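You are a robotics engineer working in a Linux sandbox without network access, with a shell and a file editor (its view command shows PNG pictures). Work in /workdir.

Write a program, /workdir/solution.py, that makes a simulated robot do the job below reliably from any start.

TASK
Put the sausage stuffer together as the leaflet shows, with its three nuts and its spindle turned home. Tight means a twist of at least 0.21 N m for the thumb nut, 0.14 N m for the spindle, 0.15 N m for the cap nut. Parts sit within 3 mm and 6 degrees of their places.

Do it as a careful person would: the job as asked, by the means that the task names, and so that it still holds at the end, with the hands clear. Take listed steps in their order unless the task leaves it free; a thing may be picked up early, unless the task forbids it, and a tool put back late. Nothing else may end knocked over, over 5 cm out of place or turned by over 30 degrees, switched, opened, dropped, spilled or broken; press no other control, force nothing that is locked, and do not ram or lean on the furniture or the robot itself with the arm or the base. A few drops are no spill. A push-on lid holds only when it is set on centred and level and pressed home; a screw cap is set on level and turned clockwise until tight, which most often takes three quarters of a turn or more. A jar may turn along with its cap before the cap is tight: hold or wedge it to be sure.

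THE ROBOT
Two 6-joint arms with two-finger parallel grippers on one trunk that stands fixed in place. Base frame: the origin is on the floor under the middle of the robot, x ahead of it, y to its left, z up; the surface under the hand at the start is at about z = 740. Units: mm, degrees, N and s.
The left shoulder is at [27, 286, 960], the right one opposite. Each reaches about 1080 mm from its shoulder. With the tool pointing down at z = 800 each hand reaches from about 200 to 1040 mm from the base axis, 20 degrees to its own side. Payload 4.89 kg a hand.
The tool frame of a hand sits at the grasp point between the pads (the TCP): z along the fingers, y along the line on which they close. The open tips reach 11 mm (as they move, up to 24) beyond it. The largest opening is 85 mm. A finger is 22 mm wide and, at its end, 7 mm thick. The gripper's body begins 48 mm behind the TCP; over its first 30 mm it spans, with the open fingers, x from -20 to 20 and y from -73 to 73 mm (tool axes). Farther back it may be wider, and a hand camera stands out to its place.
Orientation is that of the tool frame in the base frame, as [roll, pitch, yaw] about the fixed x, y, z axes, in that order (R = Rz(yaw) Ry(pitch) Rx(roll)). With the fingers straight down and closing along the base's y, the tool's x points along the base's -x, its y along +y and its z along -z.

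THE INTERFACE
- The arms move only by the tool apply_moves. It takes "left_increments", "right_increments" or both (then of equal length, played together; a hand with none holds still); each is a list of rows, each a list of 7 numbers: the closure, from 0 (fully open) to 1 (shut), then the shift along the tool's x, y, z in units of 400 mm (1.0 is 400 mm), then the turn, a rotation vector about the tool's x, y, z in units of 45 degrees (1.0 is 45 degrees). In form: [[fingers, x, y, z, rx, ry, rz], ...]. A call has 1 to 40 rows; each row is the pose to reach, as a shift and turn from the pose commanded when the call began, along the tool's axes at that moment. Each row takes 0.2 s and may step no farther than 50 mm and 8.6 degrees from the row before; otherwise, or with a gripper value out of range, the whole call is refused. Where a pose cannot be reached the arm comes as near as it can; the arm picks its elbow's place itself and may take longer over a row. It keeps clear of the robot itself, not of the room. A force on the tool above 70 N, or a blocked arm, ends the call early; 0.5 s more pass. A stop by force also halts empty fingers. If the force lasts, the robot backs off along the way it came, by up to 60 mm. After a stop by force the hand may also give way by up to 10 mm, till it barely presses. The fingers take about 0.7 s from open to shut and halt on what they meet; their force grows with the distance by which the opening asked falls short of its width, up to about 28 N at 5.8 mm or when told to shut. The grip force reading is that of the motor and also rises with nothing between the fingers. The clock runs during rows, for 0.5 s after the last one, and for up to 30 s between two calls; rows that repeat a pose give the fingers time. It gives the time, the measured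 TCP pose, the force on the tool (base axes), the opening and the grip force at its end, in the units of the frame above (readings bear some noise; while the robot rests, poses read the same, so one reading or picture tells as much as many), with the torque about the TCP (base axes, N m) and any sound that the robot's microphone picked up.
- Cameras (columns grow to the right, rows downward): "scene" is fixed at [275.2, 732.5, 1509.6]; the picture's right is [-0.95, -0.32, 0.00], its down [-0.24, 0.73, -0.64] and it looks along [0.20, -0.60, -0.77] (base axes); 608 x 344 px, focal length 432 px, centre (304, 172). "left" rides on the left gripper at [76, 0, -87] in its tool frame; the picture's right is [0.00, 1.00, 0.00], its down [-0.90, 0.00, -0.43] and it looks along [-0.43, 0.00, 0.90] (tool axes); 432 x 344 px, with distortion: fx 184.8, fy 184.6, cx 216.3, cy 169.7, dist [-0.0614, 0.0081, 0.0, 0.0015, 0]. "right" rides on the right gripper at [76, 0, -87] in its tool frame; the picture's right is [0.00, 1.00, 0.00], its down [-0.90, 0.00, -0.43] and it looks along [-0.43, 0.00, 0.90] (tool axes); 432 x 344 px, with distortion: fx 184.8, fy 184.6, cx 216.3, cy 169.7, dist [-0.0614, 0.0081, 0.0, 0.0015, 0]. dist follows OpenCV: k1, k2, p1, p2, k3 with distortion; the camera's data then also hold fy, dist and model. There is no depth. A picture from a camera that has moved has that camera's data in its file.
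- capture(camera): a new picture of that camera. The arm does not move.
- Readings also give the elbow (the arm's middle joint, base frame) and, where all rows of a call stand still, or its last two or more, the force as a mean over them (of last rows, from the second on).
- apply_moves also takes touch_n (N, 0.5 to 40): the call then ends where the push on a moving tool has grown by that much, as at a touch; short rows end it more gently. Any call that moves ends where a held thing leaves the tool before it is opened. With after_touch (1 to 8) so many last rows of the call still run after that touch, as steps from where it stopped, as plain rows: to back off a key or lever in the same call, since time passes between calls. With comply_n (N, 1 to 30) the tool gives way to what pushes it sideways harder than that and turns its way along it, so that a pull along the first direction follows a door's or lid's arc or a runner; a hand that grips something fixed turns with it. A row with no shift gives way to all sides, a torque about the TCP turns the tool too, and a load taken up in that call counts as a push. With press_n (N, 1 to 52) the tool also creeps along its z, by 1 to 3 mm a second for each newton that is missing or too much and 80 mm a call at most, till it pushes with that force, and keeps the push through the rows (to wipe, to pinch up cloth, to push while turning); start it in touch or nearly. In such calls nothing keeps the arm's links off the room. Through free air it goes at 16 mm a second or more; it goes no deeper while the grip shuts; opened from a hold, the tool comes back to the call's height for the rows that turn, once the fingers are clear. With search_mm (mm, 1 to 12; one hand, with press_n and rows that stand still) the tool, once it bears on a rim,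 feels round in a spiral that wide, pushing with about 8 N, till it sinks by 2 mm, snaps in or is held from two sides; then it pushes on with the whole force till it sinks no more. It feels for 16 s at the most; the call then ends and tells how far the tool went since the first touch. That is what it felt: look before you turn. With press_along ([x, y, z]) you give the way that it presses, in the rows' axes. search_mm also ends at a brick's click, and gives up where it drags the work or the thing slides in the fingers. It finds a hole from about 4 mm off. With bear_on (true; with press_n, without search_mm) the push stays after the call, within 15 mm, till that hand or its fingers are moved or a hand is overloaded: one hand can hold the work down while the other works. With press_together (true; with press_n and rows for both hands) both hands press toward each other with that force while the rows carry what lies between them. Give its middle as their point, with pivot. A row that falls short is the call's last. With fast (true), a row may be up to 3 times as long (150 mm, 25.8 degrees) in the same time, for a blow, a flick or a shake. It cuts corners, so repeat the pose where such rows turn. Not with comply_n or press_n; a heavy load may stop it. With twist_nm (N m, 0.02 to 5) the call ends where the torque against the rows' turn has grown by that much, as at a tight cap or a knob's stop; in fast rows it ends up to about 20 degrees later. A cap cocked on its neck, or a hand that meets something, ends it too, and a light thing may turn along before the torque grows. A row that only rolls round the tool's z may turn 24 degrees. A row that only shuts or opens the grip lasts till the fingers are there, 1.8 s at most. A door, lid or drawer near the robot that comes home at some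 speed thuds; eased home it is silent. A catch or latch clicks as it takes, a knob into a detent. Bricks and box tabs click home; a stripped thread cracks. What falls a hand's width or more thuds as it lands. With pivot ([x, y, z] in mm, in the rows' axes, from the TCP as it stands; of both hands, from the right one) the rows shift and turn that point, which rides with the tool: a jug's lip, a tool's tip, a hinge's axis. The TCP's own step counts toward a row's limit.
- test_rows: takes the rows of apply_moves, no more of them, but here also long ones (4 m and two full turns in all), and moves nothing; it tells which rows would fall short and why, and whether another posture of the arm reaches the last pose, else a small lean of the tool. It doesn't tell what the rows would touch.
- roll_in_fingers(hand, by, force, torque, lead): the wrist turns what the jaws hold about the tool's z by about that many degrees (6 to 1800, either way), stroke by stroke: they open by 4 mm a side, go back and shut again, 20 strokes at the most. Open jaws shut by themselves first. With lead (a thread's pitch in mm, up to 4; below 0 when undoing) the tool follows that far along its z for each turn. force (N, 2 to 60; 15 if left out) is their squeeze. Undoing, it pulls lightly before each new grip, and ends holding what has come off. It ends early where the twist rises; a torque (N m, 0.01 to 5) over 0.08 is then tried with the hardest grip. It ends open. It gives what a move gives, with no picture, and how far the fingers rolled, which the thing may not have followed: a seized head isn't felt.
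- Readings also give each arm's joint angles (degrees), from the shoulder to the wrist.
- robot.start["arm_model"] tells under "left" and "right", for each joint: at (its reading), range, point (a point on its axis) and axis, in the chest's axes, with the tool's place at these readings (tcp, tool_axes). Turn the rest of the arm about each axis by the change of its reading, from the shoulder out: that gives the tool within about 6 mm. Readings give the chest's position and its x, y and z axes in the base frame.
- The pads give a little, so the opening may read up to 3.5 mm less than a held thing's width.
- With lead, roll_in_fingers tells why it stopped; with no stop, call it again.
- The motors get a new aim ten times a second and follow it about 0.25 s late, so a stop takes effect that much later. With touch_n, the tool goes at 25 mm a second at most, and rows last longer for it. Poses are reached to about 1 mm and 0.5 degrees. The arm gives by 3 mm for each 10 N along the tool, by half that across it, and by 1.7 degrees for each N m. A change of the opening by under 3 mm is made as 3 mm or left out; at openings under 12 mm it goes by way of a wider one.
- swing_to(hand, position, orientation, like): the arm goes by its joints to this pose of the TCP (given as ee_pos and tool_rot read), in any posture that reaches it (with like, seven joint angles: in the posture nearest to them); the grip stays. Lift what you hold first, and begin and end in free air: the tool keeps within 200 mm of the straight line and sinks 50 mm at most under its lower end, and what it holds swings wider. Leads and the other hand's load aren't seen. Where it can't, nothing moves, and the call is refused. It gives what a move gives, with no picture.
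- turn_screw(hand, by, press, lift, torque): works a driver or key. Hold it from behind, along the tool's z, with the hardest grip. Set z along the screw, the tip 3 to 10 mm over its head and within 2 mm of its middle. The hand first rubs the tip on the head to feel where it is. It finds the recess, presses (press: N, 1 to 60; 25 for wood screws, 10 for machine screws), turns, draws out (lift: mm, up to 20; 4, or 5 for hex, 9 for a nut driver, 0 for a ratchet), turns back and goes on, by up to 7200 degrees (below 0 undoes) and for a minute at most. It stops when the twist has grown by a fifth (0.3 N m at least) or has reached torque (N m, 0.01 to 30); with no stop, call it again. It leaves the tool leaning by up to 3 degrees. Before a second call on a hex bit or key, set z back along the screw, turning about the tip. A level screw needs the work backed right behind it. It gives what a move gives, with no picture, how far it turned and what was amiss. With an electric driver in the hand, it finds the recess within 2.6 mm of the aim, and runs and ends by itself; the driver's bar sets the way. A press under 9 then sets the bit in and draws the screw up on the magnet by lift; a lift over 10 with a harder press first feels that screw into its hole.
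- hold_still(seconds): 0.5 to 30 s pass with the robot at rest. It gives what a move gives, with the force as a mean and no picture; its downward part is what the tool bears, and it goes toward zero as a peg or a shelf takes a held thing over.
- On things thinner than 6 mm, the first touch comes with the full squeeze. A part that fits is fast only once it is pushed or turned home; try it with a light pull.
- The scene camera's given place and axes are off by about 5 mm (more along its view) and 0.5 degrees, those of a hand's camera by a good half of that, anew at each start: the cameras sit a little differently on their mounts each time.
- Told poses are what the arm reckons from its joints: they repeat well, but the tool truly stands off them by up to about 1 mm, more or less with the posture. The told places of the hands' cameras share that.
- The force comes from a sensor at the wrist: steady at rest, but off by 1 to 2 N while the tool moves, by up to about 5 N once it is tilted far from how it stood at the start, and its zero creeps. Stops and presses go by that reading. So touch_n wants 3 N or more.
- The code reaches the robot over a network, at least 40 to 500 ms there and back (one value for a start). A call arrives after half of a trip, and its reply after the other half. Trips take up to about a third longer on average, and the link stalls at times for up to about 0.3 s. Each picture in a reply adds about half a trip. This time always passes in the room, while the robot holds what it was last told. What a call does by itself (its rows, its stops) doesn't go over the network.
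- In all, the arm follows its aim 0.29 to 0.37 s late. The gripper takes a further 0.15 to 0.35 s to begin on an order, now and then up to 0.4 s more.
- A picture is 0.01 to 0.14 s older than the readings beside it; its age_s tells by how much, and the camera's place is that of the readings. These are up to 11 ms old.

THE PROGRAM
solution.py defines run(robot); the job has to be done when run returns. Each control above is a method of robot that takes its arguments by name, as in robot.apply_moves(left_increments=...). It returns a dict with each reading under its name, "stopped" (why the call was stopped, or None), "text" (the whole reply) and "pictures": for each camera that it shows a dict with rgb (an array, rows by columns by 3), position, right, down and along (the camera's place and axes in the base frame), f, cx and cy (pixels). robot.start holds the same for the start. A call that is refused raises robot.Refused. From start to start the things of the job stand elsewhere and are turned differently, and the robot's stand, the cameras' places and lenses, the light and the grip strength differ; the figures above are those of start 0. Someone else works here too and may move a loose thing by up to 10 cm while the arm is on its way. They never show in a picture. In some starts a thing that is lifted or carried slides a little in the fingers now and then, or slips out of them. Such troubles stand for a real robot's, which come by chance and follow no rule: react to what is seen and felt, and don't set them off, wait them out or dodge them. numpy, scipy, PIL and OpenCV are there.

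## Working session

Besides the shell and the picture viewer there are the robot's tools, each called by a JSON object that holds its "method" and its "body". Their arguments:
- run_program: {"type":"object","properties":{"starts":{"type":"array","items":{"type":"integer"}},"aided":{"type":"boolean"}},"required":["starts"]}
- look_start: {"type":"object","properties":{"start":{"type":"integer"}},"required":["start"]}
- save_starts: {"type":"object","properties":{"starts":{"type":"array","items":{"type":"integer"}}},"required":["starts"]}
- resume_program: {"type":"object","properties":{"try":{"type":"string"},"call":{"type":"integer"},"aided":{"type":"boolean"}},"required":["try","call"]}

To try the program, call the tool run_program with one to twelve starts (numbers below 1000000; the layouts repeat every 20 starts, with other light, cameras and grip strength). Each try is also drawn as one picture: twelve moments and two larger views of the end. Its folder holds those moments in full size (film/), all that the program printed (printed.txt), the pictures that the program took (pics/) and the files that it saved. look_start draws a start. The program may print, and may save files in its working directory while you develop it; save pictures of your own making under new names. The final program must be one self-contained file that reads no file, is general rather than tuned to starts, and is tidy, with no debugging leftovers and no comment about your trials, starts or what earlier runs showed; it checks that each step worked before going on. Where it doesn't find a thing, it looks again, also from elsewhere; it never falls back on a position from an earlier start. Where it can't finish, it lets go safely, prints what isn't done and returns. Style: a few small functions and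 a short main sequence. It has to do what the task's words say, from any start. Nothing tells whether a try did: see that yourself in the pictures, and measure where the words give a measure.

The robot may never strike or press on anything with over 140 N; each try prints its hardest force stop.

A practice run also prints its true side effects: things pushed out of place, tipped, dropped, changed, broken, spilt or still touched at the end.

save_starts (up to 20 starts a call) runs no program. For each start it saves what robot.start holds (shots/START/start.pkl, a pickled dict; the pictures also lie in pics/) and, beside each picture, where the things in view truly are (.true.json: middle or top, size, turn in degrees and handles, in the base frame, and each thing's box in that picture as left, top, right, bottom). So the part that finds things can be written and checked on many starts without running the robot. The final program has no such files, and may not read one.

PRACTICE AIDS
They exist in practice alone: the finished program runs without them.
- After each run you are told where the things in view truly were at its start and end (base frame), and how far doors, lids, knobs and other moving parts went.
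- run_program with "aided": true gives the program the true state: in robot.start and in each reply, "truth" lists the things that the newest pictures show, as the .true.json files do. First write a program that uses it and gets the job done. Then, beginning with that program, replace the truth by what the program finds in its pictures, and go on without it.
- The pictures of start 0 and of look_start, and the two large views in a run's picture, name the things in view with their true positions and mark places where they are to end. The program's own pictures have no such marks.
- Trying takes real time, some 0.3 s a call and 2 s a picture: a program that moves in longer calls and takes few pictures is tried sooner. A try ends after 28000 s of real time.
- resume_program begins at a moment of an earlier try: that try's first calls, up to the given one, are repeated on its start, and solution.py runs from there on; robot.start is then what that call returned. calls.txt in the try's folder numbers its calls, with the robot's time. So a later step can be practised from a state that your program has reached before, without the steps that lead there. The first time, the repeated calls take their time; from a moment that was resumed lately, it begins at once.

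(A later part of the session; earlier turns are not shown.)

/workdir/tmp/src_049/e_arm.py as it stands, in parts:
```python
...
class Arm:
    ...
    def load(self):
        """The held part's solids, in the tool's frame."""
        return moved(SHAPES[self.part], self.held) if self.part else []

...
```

{"method": "run_program", "body": {"starts": [124,125,126,127,128,129,130,131,132,133,134,136], "aided": false}}

```text
start 124: the program ran to its end; ended at 1500 s after 451 calls; force stops 0; side effects: none; picture: runs/049_start124/film.png
truly, at the start (base frame, mm): stuffer stand middle [463.0, 136.0, 833.0], turned 21.0 degrees; sealing ring middle [345.0, 485.0, 754.0], turned -90.0 degrees; filled barrel middle [502.0, 446.0, 786.0], turned 63.0 degrees; piston middle [335.0, -66.0, 763.0], turned -92.0 degrees; barrel cover middle [524.0, -76.0, 755.0], turned -92.0 degrees; yoke middle [468.0, -234.0, 752.0], turned -2.0 degrees; hand grip middle [428.0, -66.0, 752.0], turned -92.0 degrees; stuffing tube middle [476.0, 302.0, 761.0], turned 53.0 degrees; locking clip middle [345.0, 360.0, 773.0], turned -90.0 degrees; thumb nut middle [292.0, -154.0, 750.0], turned -179.0 degrees; thumb nut middle [346.0, -250.0, 750.0], turned 14.0 degrees; spindle middle [359.0, -142.0, 756.0], turned 143.0 degrees; cap nut middle [558.0, -159.0, 752.0], turned 6.0 degrees; sausage stuffer leaflet middle [722.0, 179.0, 873.0], turned -93.0 degrees; spindle tray middle [427.0, -140.0, 753.0], turned -92.0 degrees; barrel tray middle [430.0, 425.0, 752.0], turned -90.0 degrees
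truly, at the end (base frame, mm): stuffer stand middle [462.0, 138.0, 833.0], turned 21.0 degrees; filled barrel middle [456.0, 154.0, 839.0], turned 29.0 degrees; barrel cover middle [455.0, 154.0, 887.0], turned -71.0 degrees; yoke middle [455.0, 153.0, 906.0], turned 21.0 degrees; hand grip middle [456.0, 154.0, 971.0], turned -78.0 degrees; stuffing tube middle [490.0, 65.0, 771.0], turned 21.0 degrees; locking clip middle [484.0, 82.0, 783.0], turned -159.0 degrees; thumb nut middle [394.0, 131.0, 921.0], turned -154.0 degrees; thumb nut middle [518.0, 177.0, 921.0], turned -28.0 degrees; spindle middle [455.0, 153.0, 940.0], turned -84.0 degrees; barrel tray middle [430.0, 425.0, 752.0], turned -90.0 degrees; spindle tray middle [427.0, -140.0, 753.0], turned -92.0 degrees
The sausage stuffer is put together.

start 125: the program ran to its end; ended at 1814 s after 524 calls; force stops 0; side effects: none; picture: runs/049_start125/film.png
truly, at the start (base frame, mm): stuffer stand middle [580.0, 97.0, 833.0], turned 26.0 degrees; sealing ring middle [495.0, 435.0, 754.0], turned -90.0 degrees; filled barrel middle [636.0, 446.0, 786.0], turned -72.0 degrees; piston middle [485.0, -115.0, 763.0], turned -90.0 degrees; barrel cover middle [688.0, -90.0, 755.0], turned 9.0 degrees; yoke middle [579.0, -371.0, 748.0], turned -172.0 degrees; hand grip middle [578.0, -111.0, 752.0], turned -90.0 degrees; stuffing tube middle [576.0, 319.0, 757.0], turned -42.0 degrees; locking clip middle [495.0, 310.0, 773.0], turned -90.0 degrees; thumb nut middle [509.0, -222.0, 750.0], turned -45.0 degrees; thumb nut middle [452.0, -273.0, 750.0], turned -171.0 degrees; spindle middle [585.0, -218.0, 756.0], turned 0.0 degrees; cap nut middle [682.0, -170.0, 752.0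], turned -13.0 degrees; spindle tray middle [580.0, -184.0, 753.0], turned -90.0 degrees; sausage stuffer leaflet middle [856.0, 117.0, 873.0], turned -89.0 degrees; salt shaker middle [850.0, -670.0, 898.0], turned -90.0 degrees
truly, at the end (base frame, mm): stuffer stand middle [580.0, 97.0, 833.0], turned 26.0 degrees; filled barrel middle [573.0, 114.0, 839.0], turned -104.0 degrees; barrel cover middle [573.0, 114.0, 887.0], turned 8.0 degrees; yoke middle [573.0, 113.0, 906.0], turned -155.0 degrees; hand grip middle [573.0, 114.0, 971.0], turned -76.0 degrees; stuffing tube middle [614.0, 26.0, 771.0], turned 25.0 degrees; locking clip middle [607.0, 44.0, 783.0], turned -154.0 degrees; thumb nut middle [632.0, 142.0, 921.0], turned -35.0 degrees; thumb nut middle [513.0, 84.0, 921.0], turned -136.0 degrees; spindle middle [573.0, 113.0, 940.0], turned -62.0 degrees; cap nut middle [573.0, 113.0, 988.0], turned 14.0 degrees; spindle tray middle [580.0, -184.0, 753.0], turned -90.0 degrees; barrel tray middle [580.0, 375.0, 752.0], turned -90.0 degrees
the cover slipped out of the fingers
The sausage stuffer is put together.

start 126: the program ran to its end; ended at 1730 s after 490 calls; force stops 0; side effects: none; picture: runs/049_start126/film.png
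truly, at the start (base frame, mm): stuffer stand middle [471.0, 237.0, 833.0], turned -105.0 degrees; sealing ring middle [395.0, 585.0, 754.0], turned -90.0 degrees; filled barrel middle [508.0, 572.0, 786.0], turned -66.0 degrees; piston middle [368.0, 30.0, 763.0], turned -91.0 degrees; barrel cover middle [558.0, 25.0, 755.0], turned -91.0 degrees; yoke middle [506.0, -134.0, 752.0], turned -1.0 degrees; hand grip middle [461.0, 32.0, 752.0], turned -91.0 degrees; stuffing tube middle [533.0, 461.0, 764.0], turned -90.0 degrees; locking clip middle [395.0, 460.0, 773.0], turned -90.0 degrees; thumb nut middle [357.0, -65.0, 750.0], turned -91.0 degrees; thumb nut middle [328.0, -161.0, 750.0], turned 54.0 degrees; spindle middle [409.0, -79.0, 756.0], turned 16.0 degrees; cap nut middle [533.0, -69.0, 752.0], turned 49.0 degrees; sausage stuffer leaflet middle [765.0, 279.0, 873.0], turned -92.0 degrees; spindle tray middle [462.0, -42.0, 753.0], turned -91.0 degrees; barrel tray middle [480.0, 525.0, 752.0], turned -90.0 degrees
truly, at the end (base frame, mm): stuffer stand middle [471.0, 237.0, 833.0], turned -105.0 degrees; filled barrel middle [488.0, 232.0, 839.0], turned -87.0 degrees; barrel cover middle [488.0, 233.0, 887.0], turned -76.0 degrees; yoke middle [488.0, 232.0, 906.0], turned 75.0 degrees; hand grip middle [487.0, 232.0, 971.0], turned -82.0 degrees; stuffing tube middle [395.0, 256.0, 771.0], turned -104.0 degrees; locking clip middle [414.0, 252.0, 783.0], turned -105.0 degrees; thumb nut middle [471.0, 168.0, 921.0], turned -14.0 degrees; thumb nut middle [505.0, 296.0, 921.0], turned 0.0 degrees; spindle middle [488.0, 232.0, 940.0], turned -24.0 degrees; cap nut middle [488.0, 232.0, 988.0], turned 69.0 degrees; barrel tray middle [480.0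, 525.0, 752.0], turned -90.0 degrees; salt shaker middle [750.0, -520.0, 898.0], turned -90.0 degrees
something is in the right hand's way
The sausage stuffer is put together.

start 127: the program ran to its end; ended at 1652 s after 503 calls; force stops 0; side effects: none; picture: runs/049_start127/film.png
truly, at the start (base frame, mm): stuffer stand middle [523.0, 38.0, 833.0], turned 37.0 degrees; sealing ring middle [436.0, 398.0, 754.0], turned -88.0 degrees; filled barrel middle [562.0, 370.0, 786.0], turned 21.0 degrees; piston middle [425.0, -171.0, 763.0], turned -91.0 degrees; barrel cover middle [615.0, -178.0, 755.0], turned -91.0 degrees; yoke middle [587.0, -346.0, 752.0], turned -171.0 degrees; hand grip middle [518.0, -170.0, 752.0], turned -91.0 degrees; stuffing tube middle [579.0, 280.0, 764.0], turned -87.0 degrees; locking clip middle [441.0, 273.0, 773.0], turned -88.0 degrees; thumb nut middle [413.0, -266.0, 750.0], turned -91.0 degrees; thumb nut middle [388.0, -360.0, 750.0], turned -139.0 degrees; spindle middle [506.0, -277.0, 756.0], turned -105.0 degrees; cap nut middle [563.0, -259.0, 752.0], turned -11.0 degrees; sausage stuffer leaflet middle [821.0, 81.0, 873.0], turned -93.0 degrees; spindle tray middle [518.0, -244.0, 753.0], turned -91.0 degrees; barrel tray middle [523.0, 341.0, 752.0], turned -88.0 degrees
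truly, at the end (base frame, mm): stuffer stand middle [523.0, 38.0, 833.0], turned 37.0 degrees; filled barrel middle [512.0, 51.0, 839.0], turned -15.0 degrees; barrel cover middle [512.0, 52.0, 887.0], turned -67.0 degrees; yoke middle [513.0, 52.0, 906.0], turned -143.0 degrees; hand grip middle [512.0, 52.0, 971.0], turned -75.0 degrees; stuffing tube middle [569.0, -25.0, 771.0], turned 35.0 degrees; locking clip middle [558.0, -10.0, 783.0], turned 36.0 degrees; thumb nut middle [565.0, 91.0, 921.0], turned -72.0 degrees; thumb nut middle [459.0, 12.0, 921.0], turned -23.0 degrees; spindle middle [513.0, 52.0, 940.0], turned -101.0 degrees; cap nut middle [513.0, 52.0, 988.0], turned 11.0 degrees; spindle tray middle [518.0, -244.0, 753.0], turned -91.0 degrees; barrel tray middle [523.0, 341.0, 752.0], turned -88.0 degrees
the piston has been moved
The sausage stuffer is put together.

start 128: the program ran to its end; ended at 1518 s after 456 calls; force stops 0; side effects: none; picture: runs/049_start128/film.png
truly, at the start (base frame, mm): stuffer stand middle [428.0, 214.0, 833.0], turned -176.0 degrees; sealing ring middle [343.0, 549.0, 754.0], turned -91.0 degrees; filled barrel middle [498.0, 545.0, 786.0], turned -91.0 degrees; piston middle [317.0, -24.0, 763.0], turned -87.0 degrees; barrel cover middle [507.0, -16.0, 755.0], turned -87.0 degrees; yoke middle [466.0, -178.0, 752.0], turned 3.0 degrees; hand grip middle [410.0, -15.0, 752.0], turned -87.0 degrees; stuffing tube middle [418.0, 426.0, 757.0], turned 0.0 degrees; locking clip middle [339.0, 424.0, 773.0], turned -91.0 degrees; thumb nut middle [341.0, -113.0, 750.0], turned -93.0 degrees; thumb nut middle [285.0, -147.0, 750.0], turned -55.0 degrees; spindle middle [464.0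, -97.0, 756.0], turned 37.0 degrees; cap nut middle [522.0, -105.0, 752.0], turned -87.0 degrees; sausage stuffer leaflet middle [723.0, 144.0, 873.0], turned -89.0 degrees; spindle tray middle [416.0, -89.0, 753.0], turned -87.0 degrees; barrel tray middle [426.0, 487.0, 752.0], turned -91.0 degrees
truly, at the end (base frame, mm): stuffer stand middle [428.0, 214.0, 833.0], turned -176.0 degrees; filled barrel middle [429.0, 197.0, 839.0], turned -137.0 degrees; barrel cover middle [429.0, 197.0, 887.0], turned -66.0 degrees; yoke middle [429.0, 196.0, 906.0], turned 4.0 degrees; hand grip middle [429.0, 196.0, 971.0], turned -78.0 degrees; stuffing tube middle [423.0, 292.0, 771.0], turned -175.0 degrees; locking clip middle [425.0, 273.0, 783.0], turned -177.0 degrees; thumb nut middle [363.0, 192.0, 921.0], turned -83.0 degrees; thumb nut middle [495.0, 201.0, 921.0], turned -33.0 degrees; spindle middle [429.0, 196.0, 940.0], turned -110.0 degrees; barrel tray middle [426.0, 487.0, 752.0], turned -91.0 degrees; salt shaker middle [700.0, -570.0, 898.0], turned -90.0 degrees; spindle tray middle [416.0, -89.0, 753.0], turned -87.0 degrees
The sausage stuffer is put together.

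start 129: the program ran to its end; ended at 1774 s after 503 calls; force stops 0; side effects: none; picture: runs/049_start129/film.png
truly, at the start (base frame, mm): stuffer stand middle [555.0, 135.0, 833.0], turned -77.0 degrees; sealing ring middle [445.0, 485.0, 754.0], turned -90.0 degrees; filled barrel middle [579.0, 489.0, 786.0], turned -29.0 degrees; piston middle [417.0, -71.0, 763.0], turned -88.0 degrees; barrel cover middle [607.0, -68.0, 755.0], turned -88.0 degrees; yoke middle [561.0, -229.0, 752.0], turned 2.0 degrees; hand grip middle [510.0, -65.0, 752.0], turned -88.0 degrees; stuffing tube middle [589.0, 316.0, 761.0], turned -12.0 degrees; locking clip middle [445.0, 360.0, 773.0], turned -90.0 degrees; thumb nut middle [419.0, -156.0, 750.0], turned -39.0 degrees; thumb nut middle [403.0, -248.0, 750.0], turned 165.0 degrees; spindle middle [526.0, -178.0, 756.0], turned -142.0 degrees; cap nut middle [658.0, -157.0, 752.0], turned 81.0 degrees; sausage stuffer leaflet middle [823.0, 191.0, 873.0], turned -92.0 degrees; spindle tray middle [514.0, -139.0, 753.0], turned -88.0 degrees; barrel tray middle [530.0, 425.0, 752.0], turned -90.0 degrees
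truly, at the end (base frame, mm): stuffer stand middle [555.0, 135.0, 833.0], turned -77.0 degrees; filled barrel middle [572.0, 139.0, 839.0], turned -70.0 degrees; barrel cover middle [573.0, 138.0, 887.0], turned -69.0 degrees; yoke middle [572.0, 140.0, 906.0], turned 103.0 degrees; hand grip middle [572.0, 140.0, 971.0], turned -89.0 degrees; stuffing tube middle [479.0, 118.0, 771.0], turned -76.0 degrees; locking clip middle [498.0, 122.0, 783.0], turned 103.0 degrees; thumb nut middle [557.0, 204.0, 921.0], turned -17.0 degrees; thumb nut middle [587.0, 75.0, 921.0], turned 126.0 degrees; spindle middle [572.0, 140.0, 940.0], turned -60.0 degrees; cap nut middle [572.0, 140.0, 988.0], turned 99.0 degrees; barrel tray middle [532.0, 425.0, 752.0], turned -89.0 degrees; spindle tray middle [514.0, -139.0, 753.0], turned -88.0 degrees
the clip slipped out of the fingers
The sausage stuffer is put together.

start 130: the program ran to its end; ended at 1947 s after 599 calls; force stops 0; side effects: none; picture: runs/049_start130/film.png
truly, at the start (base frame, mm): stuffer stand middle [508.0, 122.0, 833.0], turned -100.0 degrees; sealing ring middle [445.0, 485.0, 754.0], turned -90.0 degrees; filled barrel middle [575.0, 493.0, 786.0], turned -30.0 degrees; piston middle [422.0, -80.0, 763.0], turned -87.0 degrees; barrel cover middle [612.0, -71.0, 755.0], turned -87.0 degrees; yoke middle [571.0, -234.0, 752.0], turned 3.0 degrees; hand grip middle [515.0, -71.0, 752.0], turned -87.0 degrees; stuffing tube middle [592.0, 354.0, 757.0], turned 39.0 degrees; locking clip middle [445.0, 360.0, 773.0], turned -90.0 degrees; thumb nut middle [566.0, -164.0, 750.0], turned 24.0 degrees; thumb nut middle [425.0, -259.0, 750.0], turned 59.0 degrees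; spindle middle [471.0, -164.0, 756.0], turned 162.0 degrees; cap nut middle [392.0, -179.0, 752.0], turned 90.0 degrees; sausage stuffer leaflet middle [815.0, 130.0, 873.0], turned -90.0 degrees; barrel tray middle [530.0, 425.0, 752.0], turned -90.0 degrees; spindle tray middle [521.0, -144.0, 753.0], turned -87.0 degrees
truly, at the end (base frame, mm): stuffer stand middle [508.0, 122.0, 833.0], turned -100.0 degrees; filled barrel middle [525.0, 118.0, 839.0], turned -87.0 degrees; barrel cover middle [525.0, 119.0, 887.0], turned -66.0 degrees; yoke middle [525.0, 119.0, 906.0], turned 80.0 degrees; hand grip middle [525.0, 119.0, 971.0], turned -76.0 degrees; stuffing tube middle [430.0, 134.0, 771.0], turned -99.0 degrees; locking clip middle [449.0, 132.0, 783.0], turned 80.0 degrees; thumb nut middle [514.0, 54.0, 921.0], turned 34.0 degrees; thumb nut middle [536.0, 184.0, 921.0], turned 23.0 degrees; spindle middle [525.0, 119.0, 940.0], turned -99.0 degrees; cap nut middle [525.0, 119.0, 988.0], turned 107.0 degrees; barrel tray middle [530.0, 425.0, 752.0], turned -90.0 degrees; spindle tray middle [521.0, -144.0, 753.0], turned -87.0 degrees
the ring keeps sliding in the fingers
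the yoke slipped out of the fingers
The sausage stuffer is put together.

start 131: the program ran to its end; ended at 1666 s after 511 calls; force stops 0; side effects: none; picture: runs/049_start131/film.png
truly, at the start (base frame, mm): stuffer stand middle [516.0, 94.0, 833.0], turned -81.0 degrees; sealing ring middle [445.0, 435.0, 754.0], turned -90.0 degrees; filled barrel middle [600.0, 435.0, 786.0], turned -90.0 degrees; piston middle [435.0, -115.0, 763.0], turned -90.0 degrees; barrel cover middle [645.0, -115.0, 755.0], turned 79.0 degrees; yoke middle [575.0, -277.0, 752.0], turned 0.0 degrees; hand grip middle [528.0, -111.0, 752.0], turned -90.0 degrees; stuffing tube middle [585.0, 253.0, 760.0], turned -63.0 degrees; locking clip middle [445.0, 310.0, 773.0], turned -90.0 degrees; thumb nut middle [461.0, -232.0, 750.0], turned -177.0 degrees; thumb nut middle [451.0, -304.0, 750.0], turned -96.0 degrees; spindle middle [384.0, -208.0, 758.0], turned 19.0 degrees; cap nut middle [634.0, -229.0, 752.0], turned -52.0 degrees; sausage stuffer leaflet middle [823.0, 202.0, 873.0], turned -91.0 degrees; spindle tray middle [530.0, -185.0, 753.0], turned -90.0 degrees; salt shaker middle [800.0, -670.0, 898.0], turned -90.0 degrees
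truly, at the end (base frame, mm): stuffer stand middle [516.0, 94.0, 833.0], turned -81.0 degrees; filled barrel middle [533.0, 97.0, 839.0], turned -129.0 degrees; barrel cover middle [533.0, 97.0, 887.0], turned 101.0 degrees; yoke middle [532.0, 97.0, 906.0], turned 99.0 degrees; hand grip middle [533.0, 97.0, 971.0], turned -82.0 degrees; stuffing tube middle [438.0, 82.0, 771.0], turned -81.0 degrees; locking clip middle [457.0, 84.0, 783.0], turned 99.0 degrees; thumb nut middle [544.0, 32.0, 921.0], turned -160.0 degrees; thumb nut middle [522.0, 162.0, 921.0], turned 21.0 degrees; spindle middle [532.0, 97.0, 940.0], turned -89.0 degrees; cap nut middle [532.0, 97.0, 988.0], turned -23.0 degrees; spindle tray middle [530.0, -185.0, 753.0], turned -90.0 degrees; barrel tray middle [530.0, 375.0, 752.0], turned -90.0 degrees
the thumb nut isn't where it was seen
The sausage stuffer is put together.

start 132: the program ran to its end; ended at 1686 s after 480 calls; force stops 0; side effects: none; picture: runs/049_start132/film.png
truly, at the start (base frame, mm): stuffer stand middle [467.0, 80.0, 833.0], turned -97.0 degrees; sealing ring middle [339.0, 439.0, 754.0], turned -87.0 degrees; filled barrel middle [464.0, 437.0, 786.0], turned 43.0 degrees; piston middle [335.0, -115.0, 763.0], turned -90.0 degrees; barrel cover middle [525.0, -117.0, 755.0], turned -90.0 degrees; yoke middle [475.0, -277.0, 752.0], turned 0.0 degrees; hand grip middle [428.0, -111.0, 752.0], turned -90.0 degrees; stuffing tube middle [483.0, 322.0, 764.0], turned -87.0 degrees; locking clip middle [345.0, 314.0, 773.0], turned -87.0 degrees; thumb nut middle [481.0, -224.0, 750.0], turned -146.0 degrees; thumb nut middle [356.0, -282.0, 750.0], turned 129.0 degrees; spindle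 middle [399.0, -230.0, 756.0], turned -3.0 degrees; cap nut middle [312.0, -215.0, 752.0], turned 43.0 degrees; sausage stuffer leaflet middle [723.0, 114.0, 873.0], turned -91.0 degrees; shaker tray middle [790.0, -740.0, 874.0], turned -90.0 degrees; barrel tray middle [427.0, 383.0, 752.0], turned -87.0 degrees
truly, at the end (base frame, mm): stuffer stand middle [468.0, 80.0, 833.0], turned -97.0 degrees; filled barrel middle [485.0, 78.0, 839.0], turned -18.0 degrees; barrel cover middle [485.0, 78.0, 887.0], turned -70.0 degrees; yoke middle [485.0, 79.0, 906.0], turned 83.0 degrees; hand grip middle [485.0, 79.0, 971.0], turned -86.0 degrees; stuffing tube middle [390.0, 90.0, 771.0], turned -99.0 degrees; locking clip middle [409.0, 87.0, 783.0], turned 84.0 degrees; thumb nut middle [477.0, 12.0, 921.0], turned 156.0 degrees; thumb nut middle [493.0, 143.0, 921.0], turned 119.0 degrees; spindle middle [485.0, 79.0, 940.0], turned -93.0 degrees; cap nut middle [485.0, 79.0, 988.0], turned 59.0 degrees; spindle tray middle [430.0, -185.0, 753.0], turned -90.0 degrees; barrel tray middle [427.0, 383.0, 752.0], turned -87.0 degrees
The sausage stuffer is put together.

start 133: the program ran to its end; ended at 1557 s after 480 calls; force stops 0; side effects: none; picture: runs/049_start133/film.png
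truly, at the start (base frame, mm): stuffer stand middle [589.0, 36.0, 833.0], turned -23.0 degrees; sealing ring middle [487.0, 390.0, 754.0], turned -87.0 degrees; filled barrel middle [610.0, 393.0, 786.0], turned 27.0 degrees; piston middle [485.0, -165.0, 763.0], turned -90.0 degrees; barrel cover middle [675.0, -167.0, 755.0], turned -90.0 degrees; yoke middle [654.0, -339.0, 752.0], turned 1.0 degrees; hand grip middle [578.0, -161.0, 752.0], turned -90.0 degrees; stuffing tube middle [631.0, 273.0, 764.0], turned -87.0 degrees; locking clip middle [493.0, 265.0, 773.0], turned -87.0 degrees; thumb nut middle [543.0, -266.0, 750.0], turned 111.0 degrees; thumb nut middle [460.0, -333.0, 750.0], turned 20.0 degrees; spindle middle [412.0, -157.0, 758.0], turned 178.0 degrees; cap nut middle [649.0, -245.0, 752.0], turned 42.0 degrees; barrel tray middle [574.0, 334.0, 752.0], turned -87.0 degrees; sausage stuffer leaflet middle [871.0, 133.0, 873.0], turned -86.0 degrees; spindle tray middle [580.0, -235.0, 753.0], turned -90.0 degrees
truly, at the end (base frame, mm): stuffer stand middle [589.0, 36.0, 833.0], turned -23.0 degrees; filled barrel middle [597.0, 52.0, 839.0], turned -9.0 degrees; barrel cover middle [598.0, 51.0, 887.0], turned -74.0 degrees; yoke middle [596.0, 52.0, 906.0], turned -24.0 degrees; hand grip middle [596.0, 52.0, 971.0], turned -79.0 degrees; stuffing tube middle [559.0, -36.0, 771.0], turned -23.0 degrees; locking clip middle [567.0, -19.0, 783.0], turned -24.0 degrees; thumb nut middle [657.0, 26.0, 921.0], turned 133.0 degrees; thumb nut middle [536.0, 78.0, 921.0], turned 87.0 degrees; spindle middle [596.0, 52.0, 940.0], turned -113.0 degrees; spindle tray middle [580.0, -235.0, 753.0], turned -90.0 degrees; barrel tray middle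 [574.0, 334.0, 752.0], turned -87.0 degrees
The sausage stuffer is put together.

start 134: the program ran to its end; ended at 1605 s after 454 calls; force stops 0; side effects: none; picture: runs/049_start134/film.png
truly, at the start (base frame, mm): stuffer stand middle [442.0, 193.0, 833.0], turned 88.0 degrees; sealing ring middle [337.0, 544.0, 754.0], turned -90.0 degrees; filled barrel middle [485.0, 513.0, 786.0], turned -38.0 degrees; piston middle [335.0, -15.0, 763.0], turned -90.0 degrees; barrel cover middle [525.0, -17.0, 755.0], turned -90.0 degrees; yoke middle [436.0, -270.0, 748.0], turned -162.0 degrees; hand grip middle [428.0, -11.0, 752.0], turned -90.0 degrees; stuffing tube middle [490.0, 387.0, 757.0], turned -137.0 degrees; locking clip middle [337.0, 419.0, 773.0], turned -90.0 degrees; thumb nut middle [461.0, -109.0, 750.0], turned -158.0 degrees; thumb nut middle [354.0, -170.0, 750.0], turned -153.0 degrees; spindle middle [261.0, -107.0, 758.0], turned -174.0 degrees; cap nut middle [573.0, -107.0, 752.0], turned -33.0 degrees; sausage stuffer leaflet middle [718.0, 128.0, 873.0], turned -92.0 degrees; shaker tray middle [790.0, -640.0, 874.0], turned -90.0 degrees; barrel tray middle [422.0, 484.0, 752.0], turned -90.0 degrees
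truly, at the end (base frame, mm): stuffer stand middle [442.0, 193.0, 833.0], turned 88.0 degrees; filled barrel middle [424.0, 193.0, 839.0], turned -103.0 degrees; barrel cover middle [425.0, 193.0, 887.0], turned -80.0 degrees; yoke middle [424.0, 194.0, 906.0], turned -92.0 degrees; hand grip middle [424.0, 194.0, 971.0], turned -82.0 degrees; stuffing tube middle [520.0, 191.0, 771.0], turned 89.0 degrees; locking clip middle [501.0, 191.0, 783.0], turned 89.0 degrees; thumb nut middle [426.0, 259.0, 921.0], turned -139.0 degrees; thumb nut middle [422.0, 127.0, 921.0], turned -141.0 degrees; spindle middle [424.0, 193.0, 940.0], turned -67.0 degrees; cap nut middle [424.0, 193.0, 988.0], turned 21.0 degrees; barrel tray middle [422.0, 484.0, 752.0], turned -90.0 degrees; salt shaker middle [700.0, -570.0, 898.0], turned -90.0 degrees; spindle tray middle [430.0, -85.0, 753.0], turned -90.0 degrees
The sausage stuffer is put together.

start 136: the program ran to its end; ended at 1650 s after 446 calls; force stops 0; side effects: none; picture: runs/049_start136/film.png
truly, at the start (base frame, mm): stuffer stand middle [461.0, 256.0, 833.0], turned -73.0 degrees; sealing ring middle [345.0, 585.0, 754.0], turned -90.0 degrees; filled barrel middle [475.0, 553.0, 786.0], turned -109.0 degrees; piston middle [325.0, 46.0, 763.0], turned -90.0 degrees; barrel cover middle [515.0, 44.0, 755.0], turned -90.0 degrees; yoke middle [467.0, -224.0, 748.0], turned 176.0 degrees; hand grip middle [418.0, 50.0, 752.0], turned -90.0 degrees; stuffing tube middle [483.0, 461.0, 764.0], turned -90.0 degrees; locking clip middle [345.0, 460.0, 773.0], turned -90.0 degrees; thumb nut middle [316.0, -49.0, 750.0], turned -90.0 degrees; thumb nut middle [284.0, -116.0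, 750.0], turned -13.0 degrees; spindle middle [378.0, -54.0, 756.0], turned -174.0 degrees; cap nut middle [546.0, -31.0, 752.0], turned -50.0 degrees; sausage stuffer leaflet middle [723.0, 339.0, 873.0], turned -95.0 degrees; barrel tray middle [430.0, 525.0, 752.0], turned -90.0 degrees; spindle tray middle [421.0, -24.0, 753.0], turned -90.0 degrees
truly, at the end (base frame, mm): stuffer stand middle [461.0, 256.0, 833.0], turned -73.0 degrees; filled barrel middle [478.0, 262.0, 839.0], turned -158.0 degrees; barrel cover middle [478.0, 261.0, 887.0], turned -83.0 degrees; yoke middle [478.0, 261.0, 906.0], turned -73.0 degrees; hand grip middle [479.0, 262.0, 971.0], turned -86.0 degrees; stuffing tube middle [386.0, 234.0, 771.0], turned -75.0 degrees; locking clip middle [405.0, 239.0, 783.0], turned 107.0 degrees; thumb nut middle [497.0, 198.0, 921.0], turned -88.0 degrees; thumb nut middle [459.0, 325.0, 921.0], turned 28.0 degrees; spindle middle [478.0, 261.0, 940.0], turned -81.0 degrees; cap nut middle [478.0, 261.0, 988.0], turned -35.0 degrees; barrel tray middle [430.0, 525.0, 752.0], turned -90.0 degrees; salt shaker middle [700.0, -520.0, 898.0], turned -90.0 degrees
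The sausage stuffer is put together.
```

```bash
cd /workdir && python - <<'E'
from glob import glob
import json, numpy as np
from PIL import Image, ImageDraw
S=[124,125,126,127,128,129,130,131,132,133,134,136]
M=Image.new('RGB',(280*6,280*2))
for i,s in enumerate(S):
    f=sorted(glob(f'runs/049_start{s}/pics/*.png'))[-1]
    im=Image.open(f).convert('RGB').crop((106,20,326,240)).resize((280,280)); ImageDraw.Draw(im).text((4,4),f'{s} {f.split("/")[-1]}',fill=(255,255,0))
    M.paste(im,(280*(i%6),280*(i//6)))
M.save('tmp/m049.png')
for s in (125,126,129,130):
    fs=sorted(glob(f'runs/049_start{s}/pics/*.png'))
    out=[]
    for f in fs:
        p=json.load(open(f[:-4]+'.json'))['position']; n=f.split('/')[-1][:-4]
        if 48<int(n[:3])<(420 if s in(130,126) else 330 if s==125 else 220): out.append(f"{n[:5]}:{round(p[2])}")
    print(s,' '.join(out))
E
```

```text
125 055_l:946 059_l:946 068_l:866 073_l:1071 079_l:875 085_l:935 092_l:965 096_l:964 104_l:898 109_l:1102 115_l:946 120_l:962 127_l:947 131_l:947 138_l:859 143_l:1060 148_l:931 155_l:974 162_l:968 165_l:967 173_l:900 177_l:1104 183_l:970 192_l:1002 200_r:948 203_r:947 210_r:875 214_r:1082 219_r:1025 225_r:1038 231_r:947 235_r:946 242_r:865 250_l:1055 252_l:1054 255_l:1054 260_r:1117 262_r:1116 264_r:1117 266_r:1117 270_l:1117 272_l:1117 275_l:1117 277_l:1117 284_r:947 287_r:947 295_r:866 299_r:1073 304_r:1017 309_r:1052 315_r:948 318_r:947 323_r:854 328_r:1066
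126 054_l:950 058_l:950 067_l:868 072_l:1070 077_l:876 083_l:936 090_l:963 093_l:963 101_l:898 106_l:1102 112_l:947 118_l:965 125_l:946 128_l:946 136_l:859 141_l:1062 144_l:932 151_l:974 158_l:968 161_l:968 167_l:898 171_l:1106 177_l:970 183_l:1008 189_l:1037 192_l:1038 201_r:947 204_r:947 212_r:876 216_r:1082 222_r:1025 227_r:1038 234_r:946 237_r:947 242_r:866 247_r:1072 252_r:1015 257_r:1052 263_r:947 266_r:946 276_l:1070 278_l:1070 281_l:1070 286_r:1117 288_r:1117 290_r:1116 292_r:1117 296_l:1117 298_l:1116 300_l:1117 302_l:1117 309_r:947 312_r:947 317_r:858 322_r:1064 327_r:1052 332_r:1067 338_r:947 341_r:946 348_r:859 353_r:1073 359_r:1052 372_r:1087 377_r:947 380_r:946 387_r:862 393_r:1079 396_r:1056 409_r:1088 414_r:947 417_r:947
129 054_l:947 058_l:947 067_l:861 072_l:1070 078_l:876 085_l:935 093_l:964 096_l:964 104_l:898 114_l:968 116_l:968 120_l:967 125_r:1117 128_r:1117 130_r:1118 132_r:1117 137_l:1116 139_l:1116 141_l:1118 143_l:1116 149_l:964 153_l:964 160_l:897 166_l:1101 172_l:946 177_l:963 184_l:947 187_l:947 195_l:859 199_l:1060 205_l:932 211_l:973 218_l:967
130 054_l:946 058_l:947 069_l:851 075_l:1070 078_l:1117 081_l:1117 083_l:1116 085_l:1118 090_l:1082 092_l:1082 095_l:1082 102_l:877 109_l:938 116_l:964 120_l:964 129_l:898 135_l:1103 140_l:946 146_l:964 153_l:946 156_l:947 164_l:859 169_l:1061 174_l:932 179_l:937 185_l:943 190_l:938 201_l:984 204_l:953 210_l:953 216_r:1116 218_r:1116 220_r:1118 222_r:1117 226_l:1116 228_l:1116 231_l:1117 233_l:1116 239_l:946 242_l:946 250_l:858 254_l:1062 260_l:932 266_l:974 272_l:968 276_l:968 283_l:900 287_l:1105 293_l:970 302_l:1003 309_r:946 312_r:947 320_r:876 324_r:1081 329_r:1025 334_r:1040 341_r:946 344_r:947 351_r:866 355_r:1073 360_r:1017 365_r:1053 370_r:947 373_r:946 381_r:857 389_l:1071 391_l:1070 394_l:1070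 398_r:1117 401_r:1117 403_r:1117 405_r:1117 409_l:1117 411_l:1116 413_l:1117 415_l:1116
```

View /workdir/tmp/m049.png

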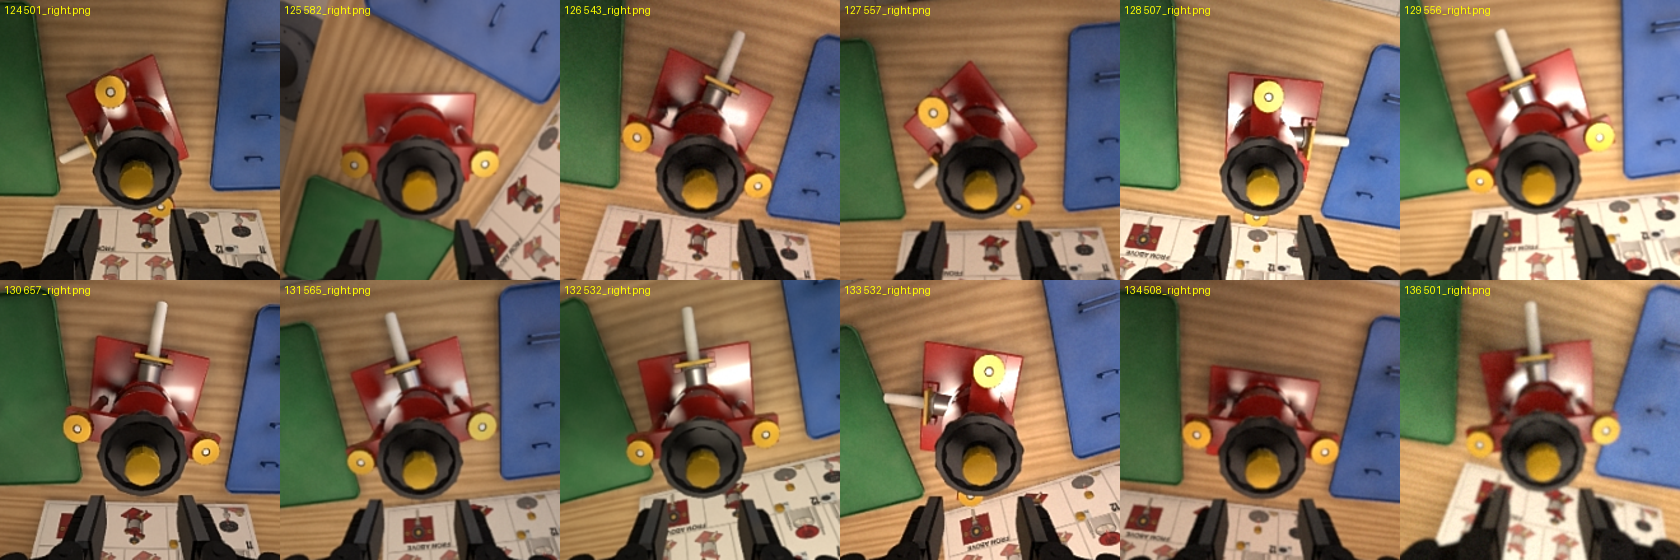

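```bash
cd /workdir && python - <<'E'
from glob import glob
import json, numpy as np
from PIL import Image, ImageDraw
S=[124,125,126,127,128,129,130,131,132,133,134,136]
M=Image.new('RGB',(280*6,280*4))
for i,s in enumerate(S):
    fs=sorted(glob(f'runs/049_start{s}/pics/*.png')); z=[json.load(open(f[:-4]+'.json'))['position'][2] for f in fs]
    ring=[k for k in range(1,len(z)) if 929<z[k-1]<934 and 971<z[k]<977 and 'left' in fs[k]][-1]
    pis=[k for k in range(1,len(z)) if 1022<z[k-1]<1029 and 1035<z[k]<1043][-1]
    for r,k in ((0,ring),(2,pis)):
        im=Image.open(fs[k]).convert('RGB').crop((116,40,316,240)).resize((280,280)); ImageDraw.Draw(im).text((4,4),f'{s} {fs[k].split("/")[-1]}',fill=(255,255,0))
        M.paste(im,(280*(i%6),280*(r+i//6)))
M.save('tmp/m049b.png')
L=[(125,'242_right'),(125,'284_right'),(129,'104_left'),(129,'149_left'),(130,'174_left'),(130,'190_left'),(130,'239_left'),(130,'381_right'),(130,'401_right'),(126,'263_right'),(126,'309_right'),(126,'312_right')]
M=Image.new('RGB',(432*4,344*3))
for i,(s,n) in enumerate(L):
    im=Image.open(f'runs/049_start{s}/pics/{n}.png').convert('RGB'); ImageDraw.Draw(im).text((4,4),f'{s} {n}',fill=(255,255,0))
    M.paste(im,(432*(i%4),344*(i//4)))
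M.save('tmp/m049c.png')
E
```

```text
Traceback (most recent call last):
  File "<stdin>", line 9, in <module>
IndexError: list index out of range
```

View /workdir/tmp/m049b.png

```text
The path /workdir/tmp/m049b.png does not exist. Please provide a valid path.
```

View /workdir/tmp/m049c.png

```text
The path /workdir/tmp/m049c.png does not exist. Please provide a valid path.
```

```bash
cd /workdir && python - <<'E'
from glob import glob
import json, numpy as np
from PIL import Image, ImageDraw
S=[124,125,126,127,128,129,130,131,132,133,134,136]
M=Image.new('RGB',(280*6,280*4))
for i,s in enumerate(S):
    fs=sorted(glob(f'runs/049_start{s}/pics/*.png')); z=[json.load(open(f[:-4]+'.json'))['position'][2] for f in fs]
    ring=[k for k in range(1,len(z)) if 925<z[k-1]<945 and 969<z[k]<980 and 'left' in fs[k]][-1]
    pis=[k for k in range(ring,len(z)) if 1018<z[k-1]<1033 and 1033<z[k]<1047 and 'right' in fs[k]]
    if not pis: print(s,[(fs[k].split('/')[-1][:5],round(z[k])) for k in range(ring,ring+35)])
    for r,k in ((0,ring),(2,pis[0] if pis else ring)):
        im=Image.open(fs[k]).convert('RGB').crop((116,40,316,240)).resize((280,280)); ImageDraw.Draw(im).text((4,4),f'{s} {fs[k].split("/")[-1]}',fill=(255,255,0))
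        M.paste(im,(280*(i%6),280*(r+i//6)))
M.save('tmp/m049b.png')
L=[(125,'242_right'),(125,'284_right'),(129,'104_left'),(129,'149_left'),(130,'174_left'),(130,'190_left'),(130,'239_left'),(130,'381_right'),(130,'401_right'),(126,'263_right'),(126,'309_right'),(126,'312_right')]
M=Image.new('RGB',(432*4,344*3))
for i,(s,n) in enumerate(L):
    im=Image.open(f'runs/049_start{s}/pics/{n}.png').convert('RGB'); ImageDraw.Draw(im).text((4,4),f'{s} {n}',fill=(255,255,0))
    M.paste(im,(432*(i%4),344*(i//4)))
M.save('tmp/m049c.png')
E
```

```text
(no output)
```

View /workdir/tmp/m049b.png

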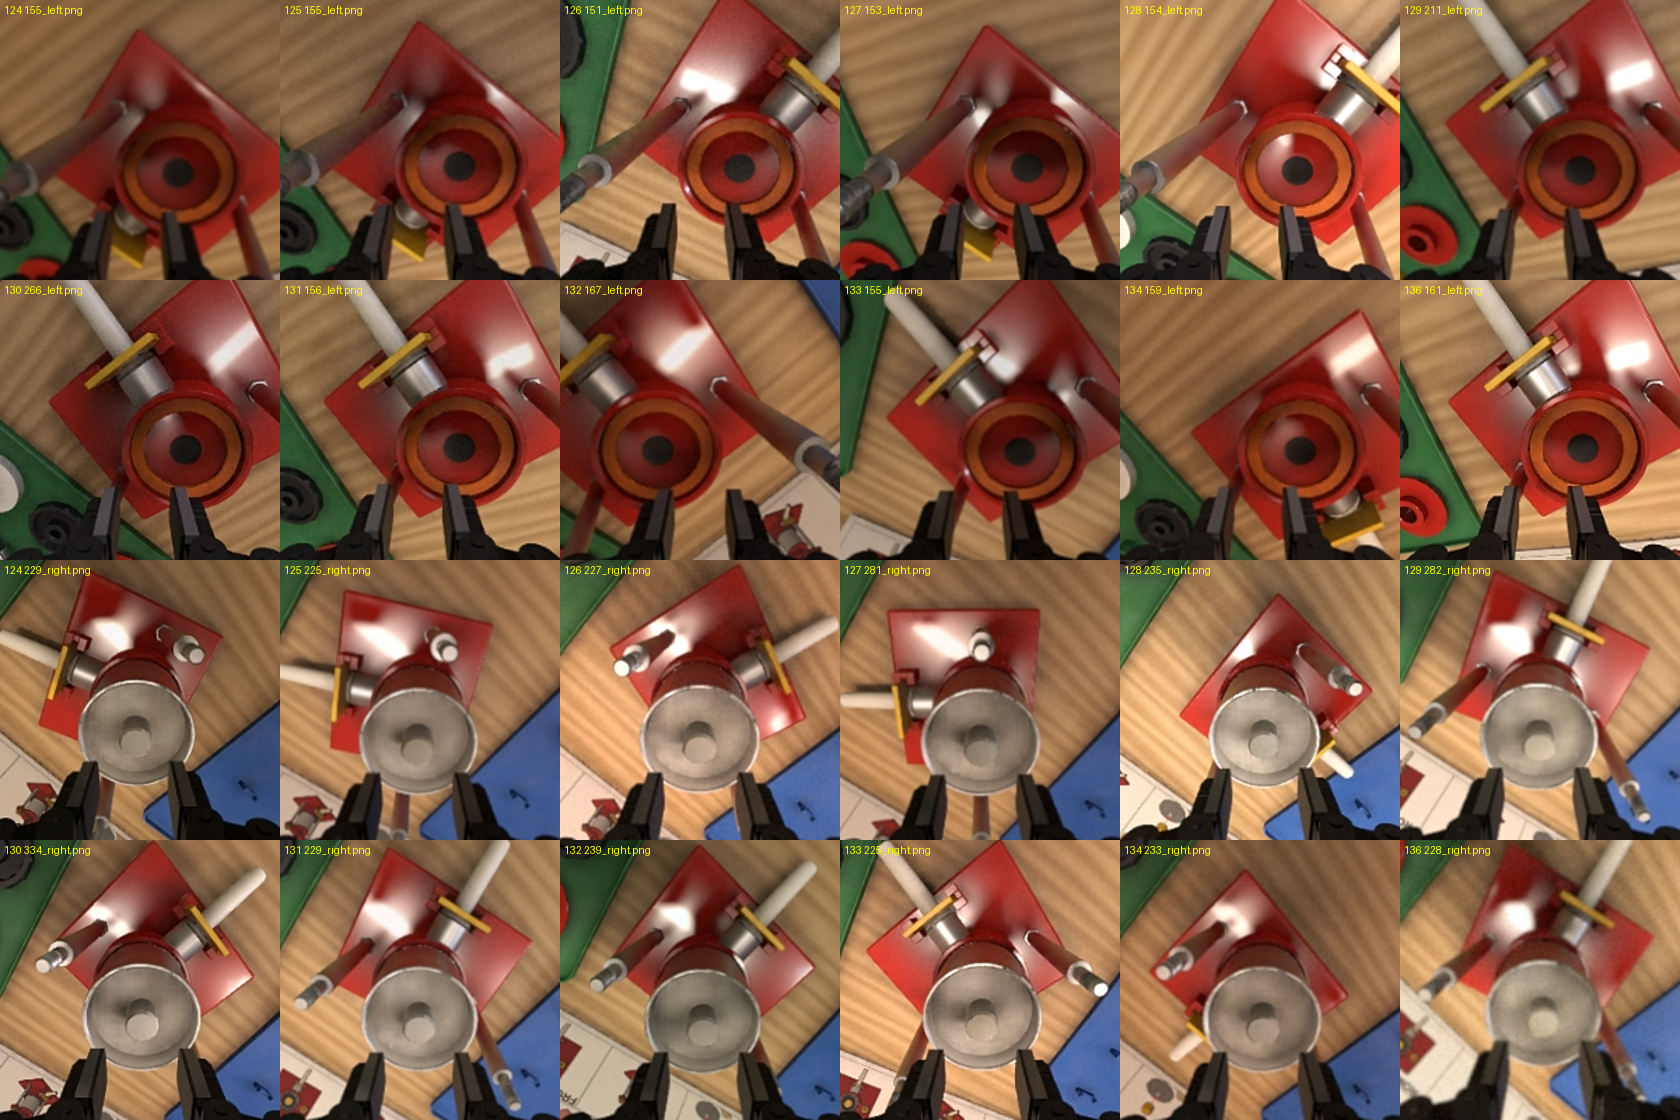

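View /workdir/tmp/m049c.png

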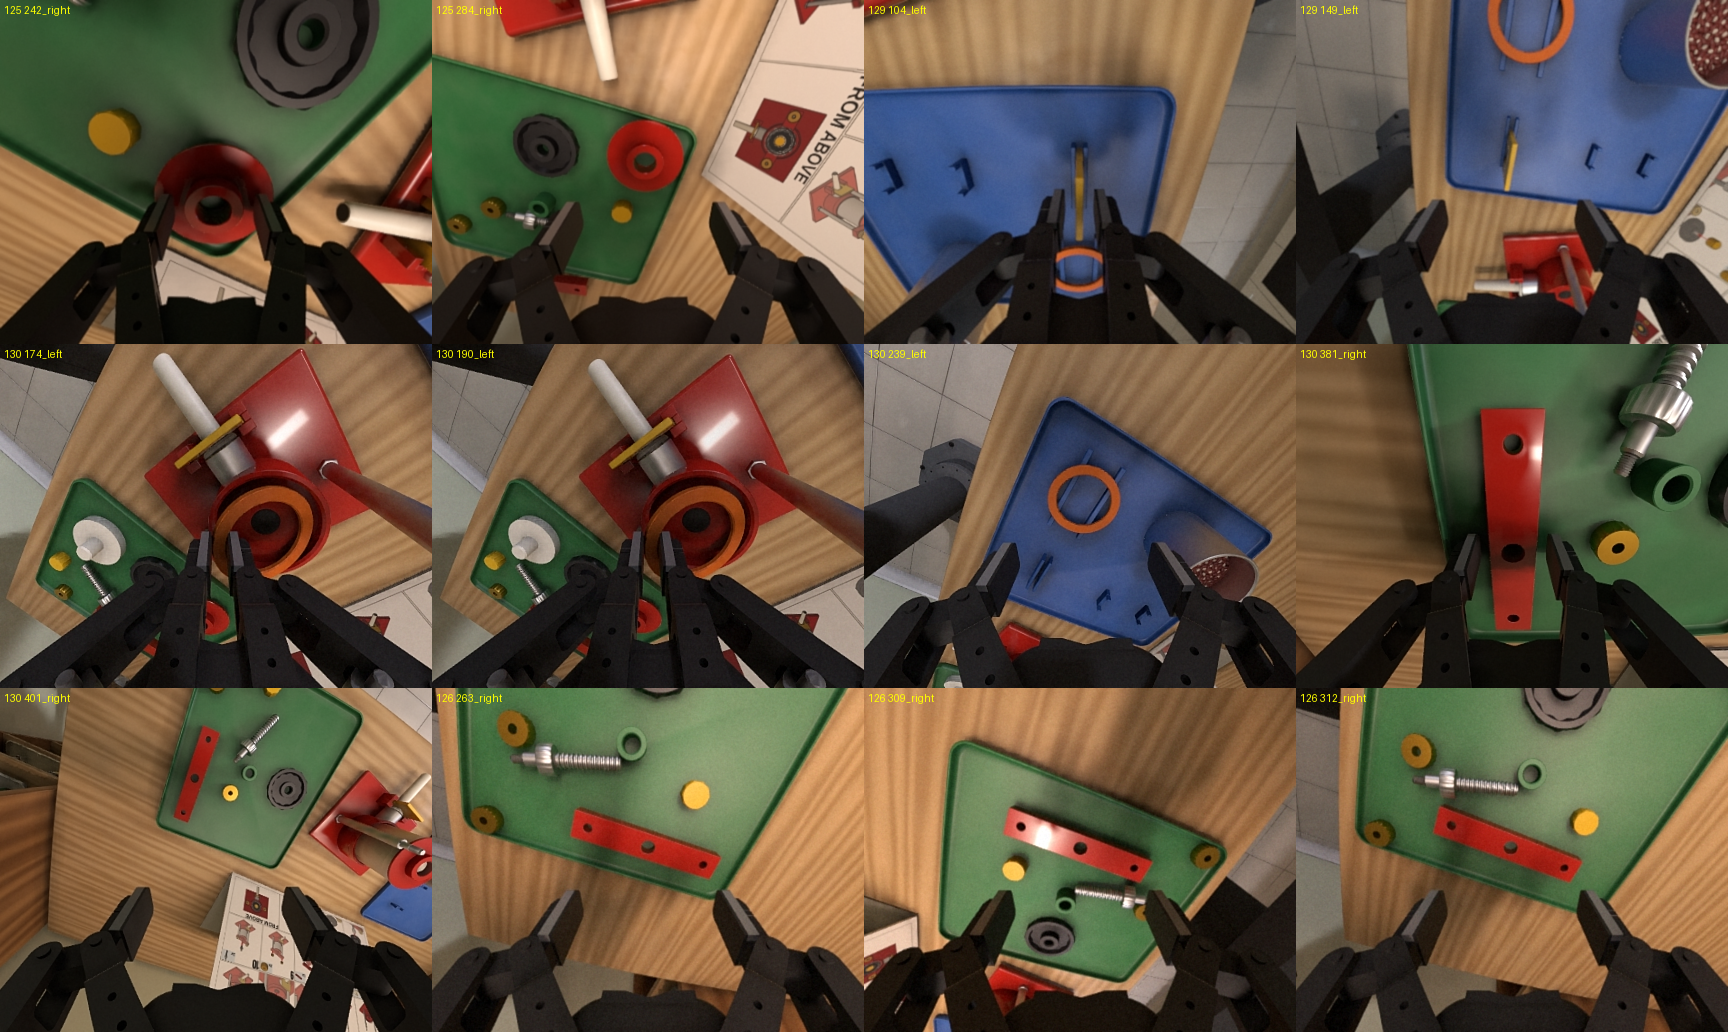

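```bash
cd /workdir && cmp solution.py runs/049_start136/solution.py && echo same && grep -nE "open\(|pickle|truth|imwrite|trial|start [0-9]" solution.py; wc -l solution.py
```

```text
same
1152 solution.py
```

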